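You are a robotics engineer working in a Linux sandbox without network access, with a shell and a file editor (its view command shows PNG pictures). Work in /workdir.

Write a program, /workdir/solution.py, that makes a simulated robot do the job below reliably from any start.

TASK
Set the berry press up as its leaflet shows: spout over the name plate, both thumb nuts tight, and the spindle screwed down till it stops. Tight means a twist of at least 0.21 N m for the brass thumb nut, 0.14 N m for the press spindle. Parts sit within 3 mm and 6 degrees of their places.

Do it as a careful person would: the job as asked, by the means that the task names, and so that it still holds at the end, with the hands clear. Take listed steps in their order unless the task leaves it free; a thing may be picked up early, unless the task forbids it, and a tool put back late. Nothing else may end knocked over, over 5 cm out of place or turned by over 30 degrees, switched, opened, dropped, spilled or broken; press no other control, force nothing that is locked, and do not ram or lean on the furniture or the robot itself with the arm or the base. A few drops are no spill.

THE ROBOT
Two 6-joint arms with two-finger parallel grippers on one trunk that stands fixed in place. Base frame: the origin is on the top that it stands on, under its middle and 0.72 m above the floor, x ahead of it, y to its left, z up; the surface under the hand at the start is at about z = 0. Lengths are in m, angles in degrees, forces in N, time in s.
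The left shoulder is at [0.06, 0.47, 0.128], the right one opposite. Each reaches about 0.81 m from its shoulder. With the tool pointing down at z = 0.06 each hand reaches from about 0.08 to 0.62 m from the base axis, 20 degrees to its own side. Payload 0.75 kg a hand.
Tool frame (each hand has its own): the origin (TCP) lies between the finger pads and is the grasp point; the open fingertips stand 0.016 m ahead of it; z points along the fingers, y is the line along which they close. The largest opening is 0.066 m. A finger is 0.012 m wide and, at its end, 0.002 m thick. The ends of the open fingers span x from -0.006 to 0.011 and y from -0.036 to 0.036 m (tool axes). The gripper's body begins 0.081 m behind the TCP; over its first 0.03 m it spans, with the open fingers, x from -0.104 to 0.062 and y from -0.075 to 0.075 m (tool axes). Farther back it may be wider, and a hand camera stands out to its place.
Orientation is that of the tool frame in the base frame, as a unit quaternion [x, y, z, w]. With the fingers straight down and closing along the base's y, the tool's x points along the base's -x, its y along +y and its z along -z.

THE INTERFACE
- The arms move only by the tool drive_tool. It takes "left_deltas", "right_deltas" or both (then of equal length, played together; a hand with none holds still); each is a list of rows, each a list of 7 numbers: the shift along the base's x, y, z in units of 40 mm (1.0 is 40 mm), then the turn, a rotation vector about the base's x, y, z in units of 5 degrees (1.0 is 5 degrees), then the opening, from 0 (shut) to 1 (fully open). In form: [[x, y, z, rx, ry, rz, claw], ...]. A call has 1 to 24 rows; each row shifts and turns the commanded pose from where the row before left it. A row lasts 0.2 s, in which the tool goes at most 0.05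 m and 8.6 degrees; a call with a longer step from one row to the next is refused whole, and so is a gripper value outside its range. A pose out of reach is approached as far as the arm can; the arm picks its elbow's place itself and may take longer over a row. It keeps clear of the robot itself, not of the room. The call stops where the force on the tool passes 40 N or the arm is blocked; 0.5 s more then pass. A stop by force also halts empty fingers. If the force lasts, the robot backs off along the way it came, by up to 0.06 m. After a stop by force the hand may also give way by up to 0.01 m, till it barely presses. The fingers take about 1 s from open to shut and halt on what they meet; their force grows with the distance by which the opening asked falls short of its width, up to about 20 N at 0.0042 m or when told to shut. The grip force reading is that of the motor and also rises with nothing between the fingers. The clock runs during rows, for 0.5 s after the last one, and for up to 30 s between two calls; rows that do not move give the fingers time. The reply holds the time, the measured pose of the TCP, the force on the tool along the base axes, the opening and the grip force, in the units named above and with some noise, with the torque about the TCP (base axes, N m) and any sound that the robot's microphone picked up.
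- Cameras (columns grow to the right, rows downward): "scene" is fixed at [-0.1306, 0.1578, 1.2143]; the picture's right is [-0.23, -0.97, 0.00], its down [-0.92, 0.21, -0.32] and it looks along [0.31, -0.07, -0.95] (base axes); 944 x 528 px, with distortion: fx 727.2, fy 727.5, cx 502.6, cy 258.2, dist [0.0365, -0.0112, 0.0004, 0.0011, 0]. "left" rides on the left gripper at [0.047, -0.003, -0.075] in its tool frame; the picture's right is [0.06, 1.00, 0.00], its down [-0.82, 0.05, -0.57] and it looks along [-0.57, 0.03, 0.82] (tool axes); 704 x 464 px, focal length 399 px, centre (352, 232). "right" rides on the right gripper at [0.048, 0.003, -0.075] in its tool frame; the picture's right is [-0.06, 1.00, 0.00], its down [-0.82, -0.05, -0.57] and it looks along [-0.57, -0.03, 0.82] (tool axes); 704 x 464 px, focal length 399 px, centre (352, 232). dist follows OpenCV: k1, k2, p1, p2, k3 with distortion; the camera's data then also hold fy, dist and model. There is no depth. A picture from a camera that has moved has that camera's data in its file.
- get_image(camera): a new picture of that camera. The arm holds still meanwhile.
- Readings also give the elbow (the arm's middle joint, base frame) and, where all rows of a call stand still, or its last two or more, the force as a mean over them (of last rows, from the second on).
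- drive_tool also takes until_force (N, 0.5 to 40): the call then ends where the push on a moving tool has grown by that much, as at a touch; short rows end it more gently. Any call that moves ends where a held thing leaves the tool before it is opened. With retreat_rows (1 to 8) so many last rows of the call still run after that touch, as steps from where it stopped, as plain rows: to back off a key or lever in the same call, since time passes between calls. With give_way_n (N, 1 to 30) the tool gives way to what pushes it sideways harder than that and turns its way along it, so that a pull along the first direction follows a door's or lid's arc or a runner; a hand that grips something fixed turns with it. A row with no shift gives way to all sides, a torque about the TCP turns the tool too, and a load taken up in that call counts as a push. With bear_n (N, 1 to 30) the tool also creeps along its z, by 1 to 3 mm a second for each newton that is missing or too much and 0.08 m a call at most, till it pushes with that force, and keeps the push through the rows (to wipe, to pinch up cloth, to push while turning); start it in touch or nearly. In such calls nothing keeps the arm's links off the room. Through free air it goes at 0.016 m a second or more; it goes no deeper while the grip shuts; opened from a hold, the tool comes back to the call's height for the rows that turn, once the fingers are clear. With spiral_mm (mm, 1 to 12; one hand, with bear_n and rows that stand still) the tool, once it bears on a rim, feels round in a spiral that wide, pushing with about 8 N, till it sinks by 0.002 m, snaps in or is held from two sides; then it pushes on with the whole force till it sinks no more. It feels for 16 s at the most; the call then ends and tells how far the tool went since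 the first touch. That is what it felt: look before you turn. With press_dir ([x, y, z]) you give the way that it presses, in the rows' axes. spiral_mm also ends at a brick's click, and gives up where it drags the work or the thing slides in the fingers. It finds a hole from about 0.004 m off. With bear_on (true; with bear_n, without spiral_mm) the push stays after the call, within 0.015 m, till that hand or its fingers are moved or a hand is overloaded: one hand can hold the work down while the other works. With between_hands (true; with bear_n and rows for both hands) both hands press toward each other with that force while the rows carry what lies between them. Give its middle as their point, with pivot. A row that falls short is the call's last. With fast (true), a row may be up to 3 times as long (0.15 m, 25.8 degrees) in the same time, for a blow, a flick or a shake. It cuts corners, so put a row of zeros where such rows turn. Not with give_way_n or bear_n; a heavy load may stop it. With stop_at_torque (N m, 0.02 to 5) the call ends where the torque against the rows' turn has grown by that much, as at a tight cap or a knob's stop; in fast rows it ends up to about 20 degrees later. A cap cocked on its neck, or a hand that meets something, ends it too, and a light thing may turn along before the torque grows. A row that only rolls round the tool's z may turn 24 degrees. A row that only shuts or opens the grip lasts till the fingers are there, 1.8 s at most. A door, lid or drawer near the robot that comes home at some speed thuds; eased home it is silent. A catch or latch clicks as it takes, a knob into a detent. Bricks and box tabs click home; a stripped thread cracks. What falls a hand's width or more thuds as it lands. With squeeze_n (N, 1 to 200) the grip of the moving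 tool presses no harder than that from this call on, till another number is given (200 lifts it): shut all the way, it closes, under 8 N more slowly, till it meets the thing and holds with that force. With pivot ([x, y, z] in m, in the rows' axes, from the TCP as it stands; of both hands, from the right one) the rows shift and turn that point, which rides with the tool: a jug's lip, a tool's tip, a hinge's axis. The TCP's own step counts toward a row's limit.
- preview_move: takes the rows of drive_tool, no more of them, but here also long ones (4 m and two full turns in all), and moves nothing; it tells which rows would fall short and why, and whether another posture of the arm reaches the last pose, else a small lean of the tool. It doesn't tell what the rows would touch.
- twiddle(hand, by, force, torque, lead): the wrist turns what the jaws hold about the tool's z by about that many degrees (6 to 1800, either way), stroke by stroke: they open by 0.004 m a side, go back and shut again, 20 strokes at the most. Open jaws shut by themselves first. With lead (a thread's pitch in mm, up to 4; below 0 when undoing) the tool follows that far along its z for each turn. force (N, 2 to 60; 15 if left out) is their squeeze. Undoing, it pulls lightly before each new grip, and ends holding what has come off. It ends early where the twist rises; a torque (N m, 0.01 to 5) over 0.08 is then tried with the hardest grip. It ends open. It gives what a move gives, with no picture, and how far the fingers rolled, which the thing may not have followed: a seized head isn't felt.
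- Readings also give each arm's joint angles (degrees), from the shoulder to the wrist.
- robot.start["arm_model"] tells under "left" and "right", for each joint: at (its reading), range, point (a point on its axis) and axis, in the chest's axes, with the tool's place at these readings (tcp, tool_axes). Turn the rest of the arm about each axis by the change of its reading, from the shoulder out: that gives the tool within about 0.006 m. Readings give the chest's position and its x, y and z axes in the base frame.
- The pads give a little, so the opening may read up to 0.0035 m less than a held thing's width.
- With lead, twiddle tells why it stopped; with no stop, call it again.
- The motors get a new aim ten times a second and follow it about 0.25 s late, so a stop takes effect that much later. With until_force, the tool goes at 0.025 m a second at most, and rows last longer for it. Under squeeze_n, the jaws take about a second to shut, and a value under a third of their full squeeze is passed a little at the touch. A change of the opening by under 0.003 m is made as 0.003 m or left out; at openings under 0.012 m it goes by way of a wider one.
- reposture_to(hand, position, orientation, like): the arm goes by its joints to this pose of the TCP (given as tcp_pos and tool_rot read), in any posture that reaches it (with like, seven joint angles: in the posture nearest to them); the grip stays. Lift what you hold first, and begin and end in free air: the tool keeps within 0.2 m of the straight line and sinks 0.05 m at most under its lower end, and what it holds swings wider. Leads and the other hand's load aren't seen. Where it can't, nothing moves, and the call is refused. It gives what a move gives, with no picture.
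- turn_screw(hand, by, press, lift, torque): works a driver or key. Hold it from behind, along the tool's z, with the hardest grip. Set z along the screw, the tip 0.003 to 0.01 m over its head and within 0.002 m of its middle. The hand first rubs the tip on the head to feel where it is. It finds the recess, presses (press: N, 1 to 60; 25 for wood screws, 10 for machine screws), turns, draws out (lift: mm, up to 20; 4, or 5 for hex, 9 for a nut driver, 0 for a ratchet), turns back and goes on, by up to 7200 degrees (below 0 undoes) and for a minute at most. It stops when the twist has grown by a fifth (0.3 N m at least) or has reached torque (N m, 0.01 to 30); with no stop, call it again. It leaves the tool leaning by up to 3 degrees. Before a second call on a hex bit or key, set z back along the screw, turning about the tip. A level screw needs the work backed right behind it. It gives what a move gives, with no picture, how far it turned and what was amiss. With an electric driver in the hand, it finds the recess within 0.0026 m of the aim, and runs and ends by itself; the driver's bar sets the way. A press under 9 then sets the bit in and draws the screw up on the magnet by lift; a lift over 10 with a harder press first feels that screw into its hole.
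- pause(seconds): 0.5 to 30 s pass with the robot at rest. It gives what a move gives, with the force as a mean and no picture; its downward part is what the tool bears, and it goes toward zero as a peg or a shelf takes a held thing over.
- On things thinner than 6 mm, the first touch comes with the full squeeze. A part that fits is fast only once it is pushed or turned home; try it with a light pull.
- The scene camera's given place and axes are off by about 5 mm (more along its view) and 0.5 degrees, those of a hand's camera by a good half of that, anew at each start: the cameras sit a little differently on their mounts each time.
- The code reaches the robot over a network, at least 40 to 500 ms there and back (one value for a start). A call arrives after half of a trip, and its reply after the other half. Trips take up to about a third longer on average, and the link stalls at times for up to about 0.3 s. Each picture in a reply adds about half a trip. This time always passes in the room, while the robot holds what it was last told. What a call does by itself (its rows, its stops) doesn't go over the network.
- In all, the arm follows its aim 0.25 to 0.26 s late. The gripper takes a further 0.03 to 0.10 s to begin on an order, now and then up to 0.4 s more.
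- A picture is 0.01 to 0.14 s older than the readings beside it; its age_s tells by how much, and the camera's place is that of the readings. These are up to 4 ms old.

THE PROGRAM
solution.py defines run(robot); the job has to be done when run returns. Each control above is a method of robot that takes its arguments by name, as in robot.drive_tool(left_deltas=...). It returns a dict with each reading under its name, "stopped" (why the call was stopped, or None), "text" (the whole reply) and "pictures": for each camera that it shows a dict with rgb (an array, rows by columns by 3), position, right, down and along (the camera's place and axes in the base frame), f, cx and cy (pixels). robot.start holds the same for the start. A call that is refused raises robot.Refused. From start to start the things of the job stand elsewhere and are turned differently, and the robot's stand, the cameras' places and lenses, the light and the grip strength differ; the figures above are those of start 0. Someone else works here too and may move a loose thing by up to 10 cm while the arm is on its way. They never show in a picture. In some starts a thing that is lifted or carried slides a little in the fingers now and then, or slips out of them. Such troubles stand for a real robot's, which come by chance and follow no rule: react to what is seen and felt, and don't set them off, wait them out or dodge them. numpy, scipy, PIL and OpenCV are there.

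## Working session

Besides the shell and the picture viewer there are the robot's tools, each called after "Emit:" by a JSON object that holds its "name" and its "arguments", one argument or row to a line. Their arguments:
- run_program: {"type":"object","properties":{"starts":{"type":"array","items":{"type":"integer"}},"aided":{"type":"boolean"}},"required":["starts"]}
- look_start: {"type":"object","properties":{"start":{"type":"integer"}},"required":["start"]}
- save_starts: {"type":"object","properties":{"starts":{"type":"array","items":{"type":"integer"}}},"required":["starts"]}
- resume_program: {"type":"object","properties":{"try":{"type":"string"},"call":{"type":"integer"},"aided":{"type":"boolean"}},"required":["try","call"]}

Start 0 reads:
clock: 0.0
left_tcp_pos: [0.3001, 0.4696, 0.3251]
left_tool_rot: [0.0, 1.0, 0.001, -0.004]
left_contact_force: [-0.4, 0.4, 0.7]
left_moment: [0.01, 0.01, -0.06]
left_width: 0.066
left_gripper_force: 0.1
left_joint angles: [0.1, -19.3, 0.0, 91.0, -0.1, 108.9, 0.1]
left_elbow: [0.0168, 0.4702, 0.4308]
right_tcp_pos: [0.2999, -0.4696, 0.3255]
right_tool_rot: [0.0, 1.0, -0.001, -0.003]
right_contact_force: [-0.3, -0.1, -0.3]
right_moment: [0.0, 0.01, 0.03]
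right_width: 0.066
right_gripper_force: 0.1
right_joint angles: [0.2, -19.3, 0.0, 91.0, -0.1, 108.8, 0.1]
right_elbow: [0.017, -0.47, 0.4308]
chest position: [0.0, -0.0001, 0.1282]
chest axes: [[1.0, 0.0, 0.0], [0.0, 1.0, 0.0], [0.0, 0.0, 1.0]]
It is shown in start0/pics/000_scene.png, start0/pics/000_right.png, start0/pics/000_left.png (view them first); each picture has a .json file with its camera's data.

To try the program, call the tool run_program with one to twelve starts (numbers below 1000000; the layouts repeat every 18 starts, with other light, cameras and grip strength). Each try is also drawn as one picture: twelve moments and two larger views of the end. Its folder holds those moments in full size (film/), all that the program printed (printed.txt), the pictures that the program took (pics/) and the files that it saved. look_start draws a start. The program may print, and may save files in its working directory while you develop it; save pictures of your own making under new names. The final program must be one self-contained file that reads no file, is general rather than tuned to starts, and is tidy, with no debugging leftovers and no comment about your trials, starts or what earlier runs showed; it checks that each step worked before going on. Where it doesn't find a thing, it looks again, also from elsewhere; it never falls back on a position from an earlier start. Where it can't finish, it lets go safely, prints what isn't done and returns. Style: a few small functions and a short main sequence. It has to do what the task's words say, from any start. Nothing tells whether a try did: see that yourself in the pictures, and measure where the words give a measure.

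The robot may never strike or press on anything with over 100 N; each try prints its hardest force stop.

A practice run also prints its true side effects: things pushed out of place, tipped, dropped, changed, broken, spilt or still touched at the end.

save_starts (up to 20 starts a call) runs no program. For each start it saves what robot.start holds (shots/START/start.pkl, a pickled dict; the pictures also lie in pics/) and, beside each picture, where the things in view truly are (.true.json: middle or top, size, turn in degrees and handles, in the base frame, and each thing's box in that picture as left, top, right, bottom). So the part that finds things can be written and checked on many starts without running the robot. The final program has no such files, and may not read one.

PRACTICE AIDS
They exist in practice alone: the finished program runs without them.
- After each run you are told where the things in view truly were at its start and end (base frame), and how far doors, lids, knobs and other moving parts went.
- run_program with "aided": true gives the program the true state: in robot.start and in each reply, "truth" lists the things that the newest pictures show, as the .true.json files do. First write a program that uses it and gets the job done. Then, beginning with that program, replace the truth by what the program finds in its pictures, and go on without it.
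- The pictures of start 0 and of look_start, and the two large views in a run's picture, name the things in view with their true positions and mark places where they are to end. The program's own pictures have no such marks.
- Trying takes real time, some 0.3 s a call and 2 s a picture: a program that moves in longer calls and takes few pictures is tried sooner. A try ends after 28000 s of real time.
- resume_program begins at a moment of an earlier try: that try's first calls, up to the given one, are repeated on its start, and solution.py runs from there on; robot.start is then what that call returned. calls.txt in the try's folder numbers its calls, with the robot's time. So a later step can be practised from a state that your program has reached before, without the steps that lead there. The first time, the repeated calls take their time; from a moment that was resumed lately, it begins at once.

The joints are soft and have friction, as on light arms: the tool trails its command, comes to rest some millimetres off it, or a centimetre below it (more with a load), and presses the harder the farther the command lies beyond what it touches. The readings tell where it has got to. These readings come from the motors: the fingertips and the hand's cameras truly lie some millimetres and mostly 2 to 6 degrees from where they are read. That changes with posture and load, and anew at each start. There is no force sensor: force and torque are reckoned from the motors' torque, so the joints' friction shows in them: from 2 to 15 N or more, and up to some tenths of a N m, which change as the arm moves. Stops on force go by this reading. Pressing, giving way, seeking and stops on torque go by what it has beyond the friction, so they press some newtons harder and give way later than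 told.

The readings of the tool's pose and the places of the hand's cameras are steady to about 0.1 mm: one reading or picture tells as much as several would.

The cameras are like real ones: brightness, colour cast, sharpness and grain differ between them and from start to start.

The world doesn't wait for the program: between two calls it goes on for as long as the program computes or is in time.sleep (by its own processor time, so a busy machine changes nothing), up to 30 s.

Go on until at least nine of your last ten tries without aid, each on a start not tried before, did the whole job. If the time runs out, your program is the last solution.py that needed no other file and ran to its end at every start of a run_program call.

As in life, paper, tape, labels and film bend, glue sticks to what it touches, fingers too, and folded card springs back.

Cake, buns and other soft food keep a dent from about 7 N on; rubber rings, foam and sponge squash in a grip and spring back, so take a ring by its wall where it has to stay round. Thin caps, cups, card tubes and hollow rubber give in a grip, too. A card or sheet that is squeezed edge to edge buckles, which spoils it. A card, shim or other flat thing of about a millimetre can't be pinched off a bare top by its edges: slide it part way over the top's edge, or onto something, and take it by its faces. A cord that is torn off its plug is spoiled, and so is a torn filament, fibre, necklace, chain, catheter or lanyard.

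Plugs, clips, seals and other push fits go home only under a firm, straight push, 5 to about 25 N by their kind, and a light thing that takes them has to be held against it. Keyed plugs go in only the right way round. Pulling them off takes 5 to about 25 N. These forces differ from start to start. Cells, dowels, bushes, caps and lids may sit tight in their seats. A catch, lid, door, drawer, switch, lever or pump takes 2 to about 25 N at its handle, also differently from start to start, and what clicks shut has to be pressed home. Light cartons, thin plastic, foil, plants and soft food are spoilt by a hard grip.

```bash
cd /workdir; ls -laR . | head -50; cat start0/pics/*.json; nproc; python3 -V; python3 -c "import cv2, scipy, numpy; print(cv2.__version__, scipy.__version__, numpy.__version__)"
```

```text
.:
total 16
drwxr-xr-x  4 agent agent 4096 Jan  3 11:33 .
drwxr-xr-x 22 root  root  4096 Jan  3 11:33 ..
drwxr-xr-x  2 agent agent 4096 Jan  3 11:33 pics
drwxr-xr-x  3 agent agent 4096 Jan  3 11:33 start0

./pics:
total 8
drwxr-xr-x 2 agent agent 4096 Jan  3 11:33 .
drwxr-xr-x 4 agent agent 4096 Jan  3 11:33 ..

./start0:
total 12
drwxr-xr-x 3 agent agent 4096 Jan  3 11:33 .
drwxr-xr-x 4 agent agent 4096 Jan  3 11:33 ..
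drwxr-xr-x 2 agent agent 4096 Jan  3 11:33 pics

./start0/pics:
total 1664
drwxr-xr-x 2 agent agent   4096 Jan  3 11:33 .
drwxr-xr-x 3 agent agent   4096 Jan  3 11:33 ..
-rw-r--r-- 1 agent agent    197 Jan  1  1970 000_left.json
-rw-r--r-- 1 agent agent 428528 Jan  1  1970 000_left.png
-rw-r--r-- 1 agent agent    201 Jan  1  1970 000_right.json
-rw-r--r-- 1 agent agent 531490 Jan  1  1970 000_right.png
-rw-r--r-- 1 agent agent    274 Jan  1  1970 000_scene.json
-rw-r--r-- 1 agent agent 719628 Jan  1  1970 000_scene.png
{"position": [0.2542, 0.4673, 0.4004], "right": [-0.0598, 0.9982, 0.0004], "down": [0.8218, 0.049, 0.5677], "along": [0.5666, 0.0343, -0.8232], "f": 399.0, "cx": 352.0, "cy": 232.0, "age_s": 0.027}{"position": [0.2526, -0.4666, 0.4006], "right": [0.0603, 0.9982, -0.0034], "down": [0.8205, -0.0477, 0.5696], "along": [0.5684, -0.0372, -0.8219], "f": 399.0, "cx": 352.0, "cy": 232.0, "age_s": 0.037}{"position": [-0.1306, 0.1578, 1.2143], "right": [-0.2265, -0.974, 0.0], "down": [-0.9223, 0.2145, -0.3214], "along": [0.313, -0.0728, -0.947], "f": 727.2, "cx": 502.6, "cy": 258.2, "fy": 727.5, "dist": [0.0365, -0.0112, 0.0004, 0.0011, 0], "model": "radial", "age_s": 0.02}2
Python 3.13.15
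4.12.0 1.16.1 2.3.5
```

View /workdir/start0/pics/000_scene.png

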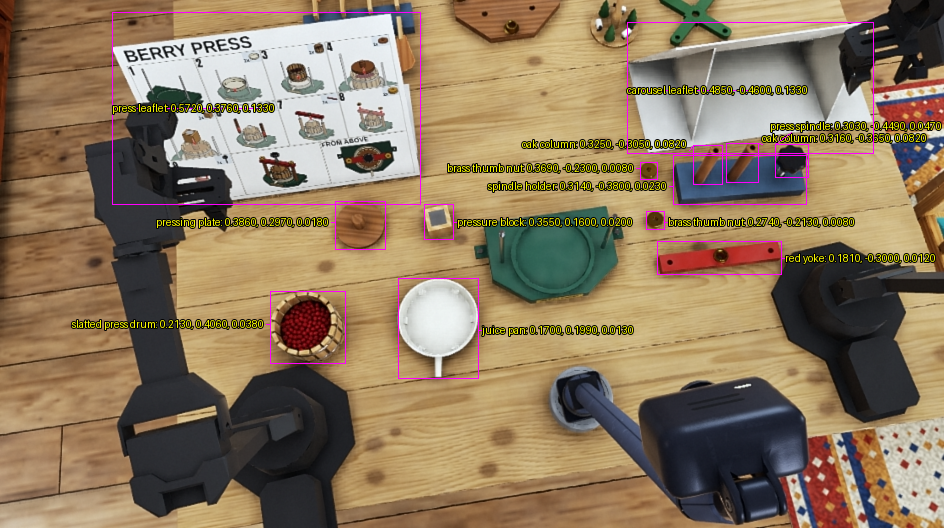

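View /workdir/start0/pics/000_left.png

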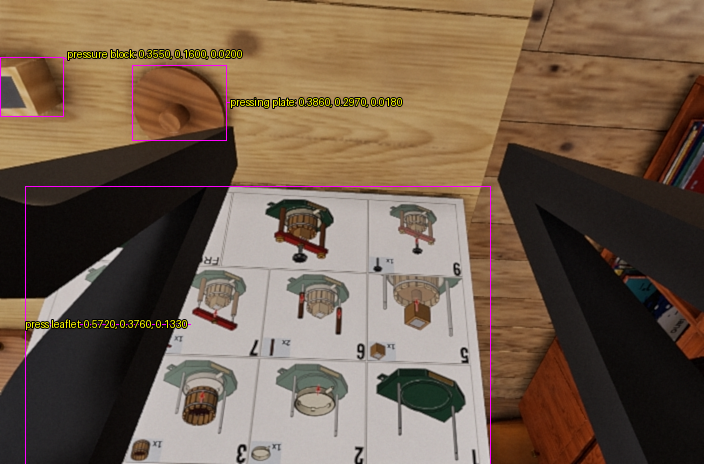

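View /workdir/start0/pics/000_right.png

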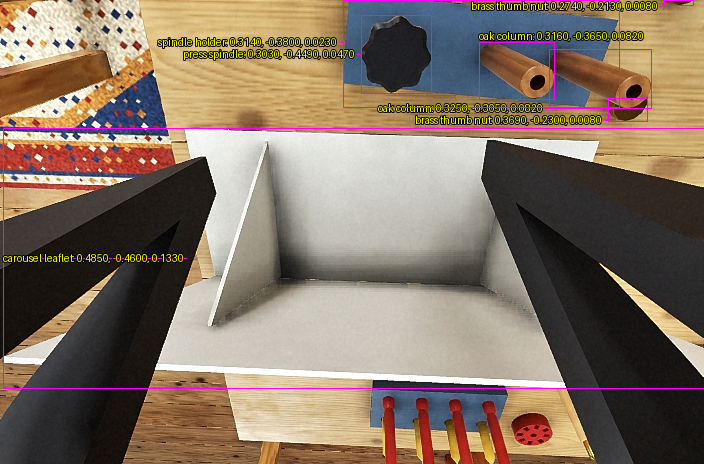

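Emit:
{"name": "save_starts", "arguments": {
  "starts": [0,1,2,3,4,5,6,7,8,9,10,11,12,13,14,15,16,17]
}}

```text
shots/0: start.pkl, pics/000_scene.true.json, pics/000_right.true.json, pics/000_left.true.json
shots/1: start.pkl, pics/000_scene.true.json, pics/000_right.true.json, pics/000_left.true.json
shots/2: start.pkl, pics/000_scene.true.json, pics/000_right.true.json, pics/000_left.true.json
shots/3: start.pkl, pics/000_scene.true.json, pics/000_right.true.json, pics/000_left.true.json
shots/4: start.pkl, pics/000_scene.true.json, pics/000_right.true.json, pics/000_left.true.json
shots/5: start.pkl, pics/000_scene.true.json, pics/000_right.true.json, pics/000_left.true.json
shots/6: start.pkl, pics/000_scene.true.json, pics/000_right.true.json, pics/000_left.true.json
shots/7: start.pkl, pics/000_scene.true.json, pics/000_right.true.json, pics/000_left.true.json
shots/8: start.pkl, pics/000_scene.true.json, pics/000_right.true.json, pics/000_left.true.json
shots/9: start.pkl, pics/000_scene.true.json, pics/000_right.true.json, pics/000_left.true.json
shots/10: start.pkl, pics/000_scene.true.json, pics/000_right.true.json, pics/000_left.true.json
shots/11: start.pkl, pics/000_scene.true.json, pics/000_right.true.json, pics/000_left.true.json
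shots/12: start.pkl, pics/000_scene.true.json, pics/000_right.true.json, pics/000_left.true.json
shots/13: start.pkl, pics/000_scene.true.json, pics/000_right.true.json, pics/000_left.true.json
shots/14: start.pkl, pics/000_scene.true.json, pics/000_right.true.json, pics/000_left.true.json
shots/15: start.pkl, pics/000_scene.true.json, pics/000_right.true.json, pics/000_left.true.json
shots/16: start.pkl, pics/000_scene.true.json, pics/000_right.true.json, pics/000_left.true.json
shots/17: start.pkl, pics/000_scene.true.json, pics/000_right.true.json, pics/000_left.true.json
```

Emit:
{"name": "look_start", "arguments": {
  "start": 1
}}

```text
clock: 0.0
left_tcp_pos: [0.2811, 0.074, 0.2896]
left_tool_rot: [0.0, 1.0, 0.006, -0.003]
left_contact_force: [0.1, -1.4, 0.4]
left_moment: [0.01, 0.02, 0.01]
left_width: 0.066
left_gripper_force: 0.1
left_joint angles: [60.8, 24.4, 0.0, 43.5, 0.0, 112.9, 60.8]
left_elbow: [0.1468, 0.314, 0.377]
right_tcp_pos: [0.2982, -0.1913, 0.2901]
right_tool_rot: [-0.001, 1.0, -0.004, -0.003]
right_contact_force: [-0.3, 0.2, 0.1]
right_moment: [0.0, -0.01, -0.01]
right_width: 0.066
right_gripper_force: 0.0
right_joint angles: [49.4, 3.2, 0.0, 74.2, 0.1, 103.3, 49.3]
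right_elbow: [0.1099, -0.4121, 0.4238]
chest position: [-0.0001, 0.0001, 0.1282]
chest axes: [[1.0, 0.0001, 0.0], [-0.0001, 1.0, 0.0], [0.0, 0.0, 1.0]]
pictures: runs/002_start1/pics/000_scene.png, runs/002_start1/pics/000_right.png, runs/002_start1/pics/000_left.png
```

```bash
cd /workdir; ls -R shots/0 runs; cat shots/0/pics/000_scene.true.json; echo; python3 -c "
import pickle
d=pickle.load(open('shots/0/start.pkl','rb'))
for k,v in d.items():
    if k=='pictures':
        for c,p in v.items(): print(c,{a:(b.shape if a=='rgb' else b) for a,b in p.items()})
    else: print(k,repr(v))
"
```

```text
runs:
002_start1

runs/002_start1:
pics

runs/002_start1/pics:
000_left.json
000_left.png
000_right.json
000_right.png
000_scene.json
000_scene.png

shots/0:
pics
start.pkl

shots/0/pics:
000_left.json
000_left.png
000_left.true.json
000_right.json
000_right.png
000_right.true.json
000_scene.json
000_scene.png
000_scene.true.json
{"time_s": 0.0, "things": [{"name": "juice pan", "centre": [0.17, 0.199, 0.013], "size": [0.134, 0.165, 0.027], "yaw": -102.0, "tilt": 0, "foot_top_z": [0.0, 0.027], "box": [398, 278, 478, 378]}, {"name": "slatted press drum", "centre": [0.213, 0.406, 0.038], "size": [0.105, 0.105, 0.075], "yaw": -96.0, "tilt": 0, "foot_top_z": [0.0, 0.075], "box": [270, 291, 345, 363]}, {"name": "pressing plate", "centre": [0.386, 0.297, 0.018], "size": [0.087, 0.087, 0.036], "yaw": -108.0, "tilt": 0, "foot_top_z": [0.0, 0.036], "box": [335, 201, 385, 249]}, {"name": "pressure block", "centre": [0.355, 0.16, 0.02], "size": [0.042, 0.042, 0.04], "yaw": -90.0, "tilt": 0, "foot_top_z": [0.0, 0.04], "box": [424, 204, 453, 239]}, {"name": "red yoke", "centre": [0.181, -0.3, 0.012], "size": [0.208, 0.03, 0.024], "yaw": -96.0, "tilt": 0, "foot_top_z": [0.0, 0.024], "box":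 [657, 241, 781, 274]}, {"name": "oak column", "centre": [0.325, -0.305, 0.082], "size": [0.02, 0.02, 0.112], "yaw": -99.0, "tilt": 0, "foot_top_z": [0.026, 0.138], "box": [693, 145, 722, 184]}, {"name": "oak column", "centre": [0.316, -0.365, 0.082], "size": [0.02, 0.02, 0.112], "yaw": -99.0, "tilt": 0, "foot_top_z": [0.026, 0.138], "box": [726, 143, 758, 182]}, {"name": "press spindle", "centre": [0.303, -0.449, 0.047], "size": [0.051, 0.051, 0.086], "yaw": -99.0, "tilt": 0, "foot_top_z": [0.004, 0.09], "box": [775, 144, 808, 177]}, {"name": "brass thumb nut", "centre": [0.274, -0.213, 0.008], "size": [0.03, 0.03, 0.015], "yaw": -94.0, "tilt": 0, "foot_top_z": [0.0, 0.015], "box": [646, 211, 664, 229]}, {"name": "brass thumb nut", "centre": [0.369, -0.23, 0.008], "size": [0.03, 0.03, 0.015], "yaw": -120.0, "tilt": 0, "foot_top_z": [0.0, 0.015], "box": [640, 162, 657, 179]}, {"name": "carousel leaflet", "centre": [0.485, -0.46, 0.133], "size": [0.42, 0.193, 0.265], "yaw": 85.0, "tilt": 0, "foot_top_z": [0.0, 0.265], "box": [627, 22, 873, 153]}, {"name": "spindle holder", "centre": [0.314, -0.38, 0.023], "size": [0.22, 0.07, 0.046], "yaw": -99.0, "tilt": 0, "foot_top_z": [0.0, 0.046], "box": [673, 155, 806, 204]}, {"name": "press leaflet", "centre": [0.572, 0.376, 0.133], "size": [0.42, 0.193, 0.265], "yaw": -95.0, "tilt": 0, "foot_top_z": [0.0, 0.265], "box": [112, 12, 420, 204]}]}
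stopped None
text 'clock: 0.0\nleft_tcp_pos: [0.3001, 0.4696, 0.3251]\nleft_tool_rot: [0.0, 1.0, 0.001, -0.004]\nleft_contact_force: [-0.4, 0.4, 0.7]\nleft_moment: [0.01, 0.01, -0.06]\nleft_width: 0.066\nleft_gripper_force: 0.1\nleft_joint angles: [0.1, -19.3, 0.0, 91.0, -0.1, 108.9, 0.1]\nleft_elbow: [0.0168, 0.4702, 0.4308]\nright_tcp_pos: [0.2999, -0.4696, 0.3255]\nright_tool_rot: [0.0, 1.0, -0.001, -0.003]\nright_contact_force: [-0.3, -0.1, -0.3]\nright_moment: [0.0, 0.01, 0.03]\nright_width: 0.066\nright_gripper_force: 0.1\nright_joint angles: [0.2, -19.3, 0.0, 91.0, -0.1, 108.8, 0.1]\nright_elbow: [0.017, -0.47, 0.4308]\nchest position: [0.0, -0.0001, 0.1282]\nchest axes: [[1.0, 0.0, 0.0], [0.0, 1.0, 0.0], [0.0, 0.0, 1.0]]'
clock 0.0
left_tcp_pos [0.3001, 0.4696, 0.3251]
left_tool_rot [0.0, 1.0, 0.001, -0.004]
left_contact_force [-0.4, 0.4, 0.7]
left_moment [0.01, 0.01, -0.06]
left_width 0.066
left_gripper_force 0.1
left_joint angles [0.1, -19.3, 0.0, 91.0, -0.1, 108.9, 0.1]
left_elbow [0.0168, 0.4702, 0.4308]
right_tcp_pos [0.2999, -0.4696, 0.3255]
right_tool_rot [0.0, 1.0, -0.001, -0.003]
right_contact_force [-0.3, -0.1, -0.3]
right_moment [0.0, 0.01, 0.03]
right_width 0.066
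right_gripper_force 0.1
right_joint angles [0.2, -19.3, 0.0, 91.0, -0.1, 108.8, 0.1]
right_elbow [0.017, -0.47, 0.4308]
chest position [0.0, -0.0001, 0.1282]
chest axes [[1.0, 0.0, 0.0], [0.0, 1.0, 0.0], [0.0, 0.0, 1.0]]
scene {'position': array([-0.1306,  0.1578,  1.2143]), 'right': array([-0.2265, -0.974 ,  0.    ]), 'down': array([-0.9223,  0.2145, -0.3214]), 'along': array([ 0.313 , -0.0728, -0.947 ]), 'f': 727.2, 'cx': 502.6, 'cy': 258.2, 'fy': 727.5, 'dist': array([ 0.0365, -0.0112,  0.0004,  0.0011,  0.    ]), 'model': 'radial', 'age_s': 0.02, 'rgb': (528, 944, 3)}
right {'position': array([ 0.2526, -0.4666,  0.4006]), 'right': array([ 0.0603,  0.9982, -0.0034]), 'down': array([ 0.8205, -0.0477,  0.5696]), 'along': array([ 0.5684, -0.0372, -0.8219]), 'f': 399.0, 'cx': 352.0, 'cy': 232.0, 'age_s': 0.037, 'rgb': (464, 704, 3)}
left {'position': array([0.2542, 0.4673, 0.4004]), 'right': array([-5.980e-02,  9.982e-01,  4.000e-04]), 'down': array([0.8218, 0.049 , 0.5677]), 'along': array([ 0.5666,  0.0343, -0.8232]), 'f': 399.0, 'cx': 352.0, 'cy': 232.0, 'age_s': 0.027, 'rgb': (464, 704, 3)}
arm_model {'left': {'at': [0.08, -19.28, 0.0, 91.02, -0.05, 108.85, 0.06], 'range': [[-175.0, 175.0], [-104.0, 70.0], [0.0, 0.0], [2.0, 178.0], [-175.0, 175.0], [-105.0, 126.0], [-175.0, 175.0]], 'point': [[0.06, 0.47, -0.048], [0.06, 0.47, 0.0], [0.06, 0.47, 0.0], [0.0171, 0.4701, 0.3029], [0.2071, 0.4698, 0.3656], [0.302, 0.4696, 0.3969], [0.3009, 0.4697, 0.2922]], 'axis': [[0.0, 0.0, -1.0], [0.0015, 1.0, 0.0], [0.0, 0.0, 0.0], [0.0015, 1.0, 0.0], [-0.9496, 0.0014, -0.3134], [0.0012, 1.0, 0.0009], [0.0102, -0.0009, 0.9999]], 'slides': [False, False, False, False, False, False, False], 'tcp': [0.3, 0.4698, 0.1972], 'tool_axes': [[-1.0, -0.0006, 0.0094], [-0.0006, 1.0, 0.0009], [-0.0094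, 0.0009, -1.0]]}, 'right': {'at': [0.18, -19.35, 0.0, 90.99, -0.12, 108.84, 0.09], 'range': [[-175.0, 175.0], [-104.0, 70.0], [0.0, 0.0], [2.0, 178.0], [-175.0, 175.0], [-105.0, 126.0], [-175.0, 175.0]], 'point': [[0.06, -0.47, -0.048], [0.06, -0.47, 0.0], [0.06, -0.47, 0.0], [0.0168, -0.4701, 0.3028], [0.2066, -0.4695, 0.3658], [0.3015, -0.4692, 0.3973], [0.3007, -0.4695, 0.2926]], 'axis': [[0.0, 0.0, 1.0], [-0.0031, 1.0, 0.0], [0.0, 0.0, 0.0], [-0.0031, 1.0, 0.0], [0.9491, 0.003, 0.315], [-0.0025, 1.0, -0.002], [-0.0084, -0.002, -1.0]], 'slides': [False, False, False, False, False, False, False], 'tcp': [0.2999, -0.4696, 0.1976], 'tool_axes': [[-1.0, 0.0, 0.0076], [-0.0001, 1.0, -0.002], [-0.0076, -0.002, -1.0]]}}
```

View /workdir/runs/002_start1/pics/000_scene.png

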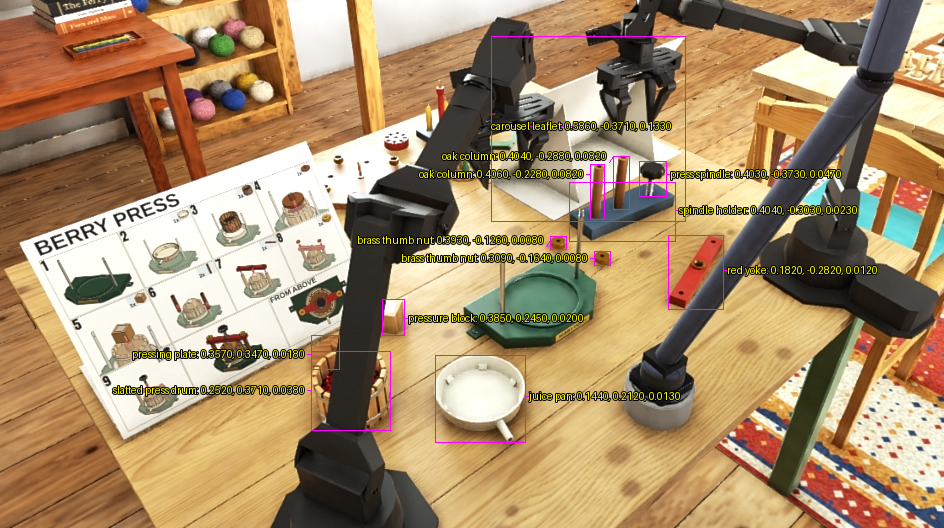

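```bash
cd /workdir; mkdir -p tmp; cat > tmp/sheet.py <<'E'
import pickle, numpy as np, cv2, json
for g in range(3):
    ims=[]
    for s in range(g*6,g*6+6):
        d=pickle.load(open(f'shots/{s}/start.pkl','rb'))
        p=d['pictures']['scene']
        im=p['rgb'][:,:,::-1].copy()
        print(s,im.shape,p['position'],p['along'],p['f'],p.get('dist'),p.get('model'),d['left_tcp_pos'],d['right_tcp_pos'],d['chest position'], d['pictures']['left']['rgb'].shape,d['pictures']['left']['f'],d['pictures']['left'].get('dist'))
        im=cv2.resize(im,(944,528))
        cv2.putText(im,str(s),(10,40),0,1.3,(0,0,255),3)
        ims.append(im)
    cv2.imwrite(f'tmp/sheet{g}.png',np.vstack([np.hstack(ims[i:i+2]) for i in (0,2,4)]))
for s in range(18):
    t=json.load(open(f'shots/{s}/pics/000_scene.true.json'))['things']
    print(s,' | '.join(f"{x['name']} {x['centre'][:2]} {x['yaw']}" for x in sorted(t,key=lambda x:x['name'])))
E
python3 tmp/sheet.py
```

```text
0 (528, 944, 3) [-0.1306  0.1578  1.2143] [ 0.313  -0.0728 -0.947 ] 727.2 [ 0.0365 -0.0112  0.0004  0.0011  0.    ] radial [0.3001, 0.4696, 0.3251] [0.2999, -0.4696, 0.3255] [0.0, -0.0001, 0.1282] (464, 704, 3) 399.0 None
1 (528, 944, 3) [-0.4723  0.6144  0.8417] [ 0.6527 -0.4543 -0.6063] 727.2 [ 0.0365 -0.0112  0.0004  0.0011  0.    ] radial [0.2811, 0.074, 0.2896] [0.2982, -0.1913, 0.2901] [-0.0001, 0.0001, 0.1282] (464, 704, 3) 399.0 None
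2 (528, 944, 3) [-0.0972  0.3511  1.1567] [ 0.3254 -0.2121 -0.9215] 727.2 [ 0.0365 -0.0112  0.0004  0.0011  0.    ] radial [0.2819, 0.0712, 0.289] [0.2901, -0.2041, 0.2902] [0.0001, -0.0001, 0.1279] (464, 704, 3) 399.0 None
3 (528, 944, 3) [-0.4764 -0.9954  0.8905] [ 0.48    0.7048 -0.5224] 727.2 [ 0.0365 -0.0112  0.0004  0.0011  0.    ] radial [0.2719, 0.102, 0.2898] [0.2657, -0.1169, 0.2892] [-0.0002, 0.0001, 0.1279] (464, 704, 3) 399.0 None
4 (528, 944, 3) [-0.2146  0.2372  1.1656] [ 0.3487 -0.1191 -0.9296] 727.2 [ 0.0365 -0.0112  0.0004  0.0011  0.    ] radial [0.284, 0.0632, 0.2894] [0.3166, -0.1595, 0.2906] [0.0, 0.0001, 0.1278] (464, 704, 3) 399.0 None
5 (528, 944, 3) [-0.0301  0.3918  1.2032] [ 0.2543 -0.2467 -0.9351] 727.2 [ 0.0365 -0.0112  0.0004  0.0011  0.    ] radial [0.2781, 0.0853, 0.2901] [0.3197, -0.1528, 0.2898] [0.0001, 0.0001, 0.128] (464, 704, 3) 399.0 None
6 (528, 944, 3) [-0.1588  0.4391  1.534 ] [ 0.3222 -0.2292 -0.9185] 727.2 [ 0.0365 -0.0112  0.0004  0.0011  0.    ] radial [0.28, 0.0754, 0.2885] [0.3968, -0.4693, 0.2844] [-0.0001, 0.0, 0.128] (464, 704, 3) 399.0 None
7 (528, 944, 3) [-0.0656  0.3957  1.1962] [ 0.2756 -0.2602 -0.9254] 727.2 [ 0.0365 -0.0112  0.0004  0.0011  0.    ] radial [0.2782, 0.0842, 0.2887] [0.3056, -0.1801, 0.2901] [-0.0, 0.0002, 0.128] (464, 704, 3) 399.0 None
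8 (528, 944, 3) [-0.0838  0.1039  1.2432] [ 0.225  -0.0208 -0.9741] 727.2 [ 0.0365 -0.0112  0.0004  0.0011  0.    ] radial [0.2849, 0.0556, 0.289] [0.3013, -0.1869, 0.2904] [0.0002, -0.0001, 0.1281] (464, 704, 3) 399.0 None
9 (528, 944, 3) [-0.0713  0.1933  1.2269] [ 0.211  -0.0706 -0.9749] 727.2 [ 0.0365 -0.0112  0.0004  0.0011  0.    ] radial [0.2842, 0.0595, 0.2895] [0.2911, -0.2026, 0.2902] [-0.0002, -0.0001, 0.128] (464, 704, 3) 399.0 None
10 (528, 944, 3) [-0.2019  0.0251  1.1773] [ 0.367   0.017  -0.9301] 643.3 [ 0.0365 -0.0112  0.0004  0.0011  0.    ] radial [0.3104, 0.1723, 0.2905] [0.2748, -0.0944, 0.2905] [-0.0, 0.0001, 0.1279] (464, 704, 3) 399.0 None
11 (528, 944, 3) [-0.0888  0.0048  1.2275] [ 0.2499  0.0259 -0.9679] 586.3 [ 0.0365 -0.0112  0.0004  0.0011  0.    ] radial [0.3002, 0.4702, 0.3256] [0.3123, -0.279, 0.3414] [0.0001, 0.0, 0.1281] (464, 704, 3) 399.0 None
12 (528, 944, 3) [-0.1441 -0.0794  1.1894] [ 0.3155  0.0904 -0.9446] 582.9 [ 0.0365 -0.0112  0.0004  0.0011  0.    ] radial [0.2681, 0.1123, 0.3166] [0.3162, -0.1601, 0.2893] [-0.0, -0.0, 0.1281] (464, 704, 3) 399.0 None
13 (528, 944, 3) [-0.5908  1.3404  1.2317] [ 0.4705 -0.6577 -0.5883] 727.2 [ 0.0365 -0.0112  0.0004  0.0011  0.    ] radial [0.2762, 0.0898, 0.3104] [0.2744, -0.095, 0.2892] [0.0, -0.0001, 0.128] (464, 704, 3) 399.0 None
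14 (528, 944, 3) [-0.3276  0.1844  1.4904] [ 0.3789 -0.038  -0.9247] 727.2 [ 0.0365 -0.0112  0.0004  0.0011  0.    ] radial [0.282, 0.0702, 0.2897] [0.3141, -0.1641, 0.2903] [-0.0001, -0.0, 0.1281] (464, 704, 3) 399.0 None
15 (528, 944, 3) [-0.247   0.0371  1.1686] [ 0.317  -0.0041 -0.9484] 651.9 [ 0.0365 -0.0112  0.0004  0.0011  0.    ] radial [0.3967, 0.4704, 0.287] [0.2905, -0.2031, 0.2908] [0.0001, 0.0, 0.1282] (464, 704, 3) 399.0 None
16 (528, 944, 3) [-0.0464  0.2134  1.2246] [ 0.2124 -0.0684 -0.9748] 727.2 [ 0.0365 -0.0112  0.0004  0.0011  0.    ] radial [0.2856, 0.0548, 0.2897] [0.2973, -0.1928, 0.2901] [0.0, -0.0001, 0.128] (464, 704, 3) 399.0 None
17 (528, 944, 3) [-0.2538 -0.0936  1.2018] [ 0.3925  0.0138 -0.9197] 608.6 [ 0.0365 -0.0112  0.0004  0.0011  0.    ] radial [0.2737, 0.097, 0.2891] [0.3964, -0.4694, 0.2859] [0.0, -0.0001, 0.128] (464, 704, 3) 399.0 None
0 brass thumb nut [0.274, -0.213] -94.0 | brass thumb nut [0.369, -0.23] -120.0 | carousel leaflet [0.485, -0.46] 85.0 | juice pan [0.17, 0.199] -102.0 | oak column [0.325, -0.305] -99.0 | oak column [0.316, -0.365] -99.0 | press leaflet [0.572, 0.376] -95.0 | press spindle [0.303, -0.449] -99.0 | pressing plate [0.386, 0.297] -108.0 | pressure block [0.355, 0.16] -90.0 | red yoke [0.181, -0.3] -96.0 | slatted press drum [0.213, 0.406] -96.0 | spindle holder [0.314, -0.38] -99.0
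1 brass thumb nut [0.393, -0.126] -78.0 | brass thumb nut [0.309, -0.164] -92.0 | carousel leaflet [0.586, -0.371] 97.0 | juice pan [0.144, 0.212] -98.0 | oak column [0.406, -0.228] -91.0 | oak column [0.404, -0.288] -91.0 | press spindle [0.403, -0.373] -91.0 | pressing plate [0.357, 0.347] -117.0 | pressure block [0.385, 0.245] -47.0 | red yoke [0.182, -0.282] -66.0 | slatted press drum [0.252, 0.371] -83.0 | spindle holder [0.404, -0.303] -91.0
2 brass thumb nut [0.214, -0.256] -72.0 | brass thumb nut [0.174, -0.354] -91.0 | carousel leaflet [0.463, -0.487] 80.0 | juice pan [0.177, 0.124] -126.0 | oak column [0.32, -0.255] -97.0 | oak column [0.313, -0.315] -97.0 | press spindle [0.303, -0.399] -97.0 | pressing plate [0.444, 0.274] -105.0 | pressure block [0.413, 0.131] -51.0 | red yoke [0.113, -0.181] -118.0 | slatted press drum [0.301, 0.391] -73.0 | spindle holder [0.311, -0.33] -97.0
3 brass thumb nut [0.266, -0.16] -116.0 | brass thumb nut [0.204, -0.233] -59.0 | carousel leaflet [0.489, -0.429] 88.0 | juice pan [0.131, 0.238] -80.0 | oak column [0.32, -0.279] -85.0 | oak column [0.325, -0.339] -85.0 | press leaflet [0.533, 0.404] -92.0 | press spindle [0.332, -0.424] -85.0 | pressing plate [0.37, 0.37] -100.0 | pressure block [0.326, 0.144] -109.0 | red yoke [0.119, -0.186] -95.0 | slatted press drum [0.228, 0.396] -100.0 | spindle holder [0.327, -0.354] -85.0
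4 brass thumb nut [0.294, -0.192] -64.0 | brass thumb nut [0.176, -0.289] -94.0 | carousel leaflet [0.425, -0.47] 78.0 | juice pan [0.14, 0.194] -85.0 | oak column [0.298, -0.278] -101.0 | oak column [0.286, -0.337] -101.0 | press leaflet [0.605, 0.307] -102.0 | press spindle [0.269, -0.42] -101.0 | pressing plate [0.433, 0.288] -109.0 | pressure block [0.333, 0.16] -61.0 | red yoke [0.126, -0.149] -94.0 | sheep turntable [0.645, -0.291] 78.0 | slatted press drum [0.307, 0.401] -80.0 | spindle holder [0.283, -0.352] -101.0
5 brass thumb nut [0.257, -0.186] -114.0 | brass thumb nut [0.176, -0.301] -80.0 | carousel leaflet [0.502, -0.428] 85.0 | juice pan [0.158, 0.201] -124.0 | oak column [0.346, -0.251] -93.0 | oak column [0.343, -0.311] -93.0 | press spindle [0.338, -0.396] -93.0 | pressing plate [0.431, 0.355] -103.0 | pressure block [0.451, 0.158] -81.0 | red yoke [0.116, -0.214] -91.0 | slatted press drum [0.255, 0.431] -90.0 | spindle holder [0.342, -0.326] -93.0
6 brass thumb nut [0.257, -0.172] -111.0 | brass thumb nut [0.227, -0.242] -132.0 | carousel leaflet [0.471, -0.45] 83.0 | green cross [0.656, -0.413] 128.0 | juice pan [0.137, 0.166] -91.0 | oak column [0.324, -0.256] -106.0 | oak column [0.307, -0.314] -106.0 | press spindle [0.283, -0.396] -106.0 | pressing plate [0.303, 0.22] -99.0 | pressure block [0.439, 0.134] -124.0 | red yoke [0.133, -0.23] -111.0 | sheep turntable [0.677, -0.255] 83.0 | slatted press drum [0.216, 0.419] -119.0 | spindle holder [0.303, -0.329] -106.0
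7 brass thumb nut [0.24, -0.217] -90.0 | brass thumb nut [0.18, -0.286] -67.0 | carousel leaflet [0.528, -0.417] 90.0 | juice pan [0.119, 0.168] -114.0 | oak column [0.34, -0.237] -87.0 | oak column [0.343, -0.296] -87.0 | press spindle [0.347, -0.381] -87.0 | pressing plate [0.381, 0.367] -91.0 | pressure block [0.35, 0.163] -52.0 | red yoke [0.1, -0.171] -103.0 | slatted press drum [0.282, 0.393] -123.0 | spindle holder [0.343, -0.311] -87.0
8 brass thumb nut [0.24, -0.199] -71.0 | brass thumb nut [0.215, -0.273] -88.0 | carousel leaflet [0.471, -0.463] 83.0 | juice pan [0.149, 0.177] -126.0 | oak column [0.31, -0.303] -98.0 | oak column [0.302, -0.363] -98.0 | press spindle [0.291, -0.447] -98.0 | pressing plate [0.4, 0.315] -95.0 | pressure block [0.359, 0.107] -65.0 | red yoke [0.119, -0.133] -61.0 | slatted press drum [0.279, 0.394] -112.0 | spindle holder [0.3, -0.378] -98.0
9 brass thumb nut [0.315, -0.181] -124.0 | brass thumb nut [0.168, -0.316] -125.0 | carousel leaflet [0.387, -0.519] 76.0 | juice pan [0.155, 0.226] -116.0 | oak column [0.279, -0.31] -115.0 | oak column [0.253, -0.364] -115.0 | press leaflet [0.608, 0.292] -104.0 | press spindle [0.218, -0.441] -115.0 | pressing plate [0.419, 0.269] -120.0 | pressure block [0.399, 0.167] -112.0 | red yoke [0.078, -0.231] -76.0 | sheep turntable [0.614, -0.349] 76.0 | slatted press drum [0.287, 0.374] -110.0 | spindle holder [0.247, -0.378] -115.0
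10 brass thumb nut [0.346, -0.138] -115.0 | brass thumb nut [0.128, -0.282] -88.0 | juice pan [0.177, 0.225] -115.0 | oak column [0.287, -0.228] -88.0 | oak column [0.289, -0.288] -88.0 | press leaflet [0.614, 0.37] -101.0 | press spindle [0.292, -0.373] -88.0 | pressing plate [0.355, 0.37] -96.0 | pressure block [0.439, 0.102] -60.0 | red yoke [0.1, -0.119] -76.0 | slatted press drum [0.231, 0.439] -70.0 | spindle holder [0.29, -0.303] -88.0
11 brass thumb nut [0.208, -0.27] -65.0 | brass thumb nut [0.184, -0.335] -72.0 | carousel leaflet [0.435, -0.514] 79.0 | juice pan [0.192, 0.155] -97.0 | oak column [0.305, -0.301] -110.0 | oak column [0.284, -0.358] -110.0 | press leaflet [0.62, 0.305] -101.0 | press spindle [0.255, -0.438] -110.0 | pressing plate [0.395, 0.247] -86.0 | pressure block [0.36, 0.131] -112.0 | red yoke [0.083, -0.216] -80.0 | slatted press drum [0.279, 0.376] -113.0 | spindle holder [0.279, -0.372] -110.0
12 brass thumb nut [0.296, -0.234] -72.0 | brass thumb nut [0.28, -0.178] -72.0 | carousel leaflet [0.535, -0.402] 92.0 | juice pan [0.107, 0.227] -105.0 | oak column [0.366, -0.192] -86.0 | oak column [0.37, -0.252] -86.0 | press spindle [0.377, -0.337] -86.0 | pressing plate [0.372, 0.339] -87.0 | pressure block [0.37, 0.22] -45.0 | red yoke [0.121, -0.177] -94.0 | slatted press drum [0.234, 0.434] -72.0 | spindle holder [0.371, -0.267] -86.0
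13 brass thumb nut [0.207, -0.107] -104.0 | brass thumb nut [0.244, -0.263] -127.0 | carousel leaflet [0.488, -0.427] 84.0 | juice pan [0.258, 0.221] -75.0 | oak column [0.337, -0.246] -96.0 | oak column [0.33, -0.306] -96.0 | press spindle [0.321, -0.39] -96.0 | pressing plate [0.413, 0.379] -117.0 | pressure block [0.407, 0.13] -95.0 | red yoke [0.153, -0.245] -110.0 | slatted press drum [0.275, 0.453] -97.0 | spindle holder [0.328, -0.321] -96.0
14 brass thumb nut [0.285, -0.199] -92.0 | brass thumb nut [0.276, -0.329] -91.0 | carousel leaflet [0.534, -0.405] 90.0 | juice pan [0.209, 0.195] -94.0 | oak column [0.38, -0.222] -98.0 | oak column [0.371, -0.282] -98.0 | press spindle [0.359, -0.366] -98.0 | pressing plate [0.377, 0.361] -104.0 | pressure block [0.343, 0.258] -96.0 | red yoke [0.193, -0.24] -75.0 | slatted press drum [0.29, 0.416] -115.0 | spindle holder [0.369, -0.297] -98.0
15 brass thumb nut [0.142, -0.176] -66.0 | brass thumb nut [0.113, -0.291] -105.0 | carousel leaflet [0.362, -0.494] 77.0 | juice pan [0.125, 0.211] -128.0 | oak column [0.26, -0.24] -116.0 | oak column [0.234, -0.295] -116.0 | press leaflet [0.563, 0.322] -103.0 | press spindle [0.197, -0.371] -116.0 | pressing plate [0.377, 0.256] -105.0 | pressure block [0.396, 0.085] -89.0 | red yoke [0.006, -0.25] -108.0 | sheep turntable [0.585, -0.318] 77.0 | slatted press drum [0.277, 0.366] -110.0 | spindle holder [0.227, -0.308] -116.0
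16 brass thumb nut [0.211, -0.21] -85.0 | brass thumb nut [0.16, -0.219] -96.0 | carousel leaflet [0.442, -0.491] 82.0 | juice pan [0.151, 0.215] -130.0 | oak column [0.301, -0.254] -103.0 | oak column [0.288, -0.313] -103.0 | press spindle [0.269, -0.396] -103.0 | pressing plate [0.406, 0.25] -100.0 | pressure block [0.403, 0.166] -101.0 | red yoke [0.062, -0.202] -86.0 | slatted press drum [0.299, 0.382] -85.0 | spindle holder [0.284, -0.327] -103.0
17 brass thumb nut [0.326, -0.185] -122.0 | brass thumb nut [0.208, -0.259] -106.0 | carousel leaflet [0.496, -0.456] 86.0 | green cross [0.679, -0.409] 131.0 | juice pan [0.219, 0.176] -87.0 | oak column [0.315, -0.28] -88.0 | oak column [0.317, -0.34] -88.0 | press spindle [0.321, -0.425] -88.0 | pressing plate [0.364, 0.321] -116.0 | pressure block [0.367, 0.072] -120.0 | red yoke [0.061, -0.185] -128.0 | slatted press drum [0.213, 0.399] -94.0 | spindle holder [0.318, -0.355] -88.0
```

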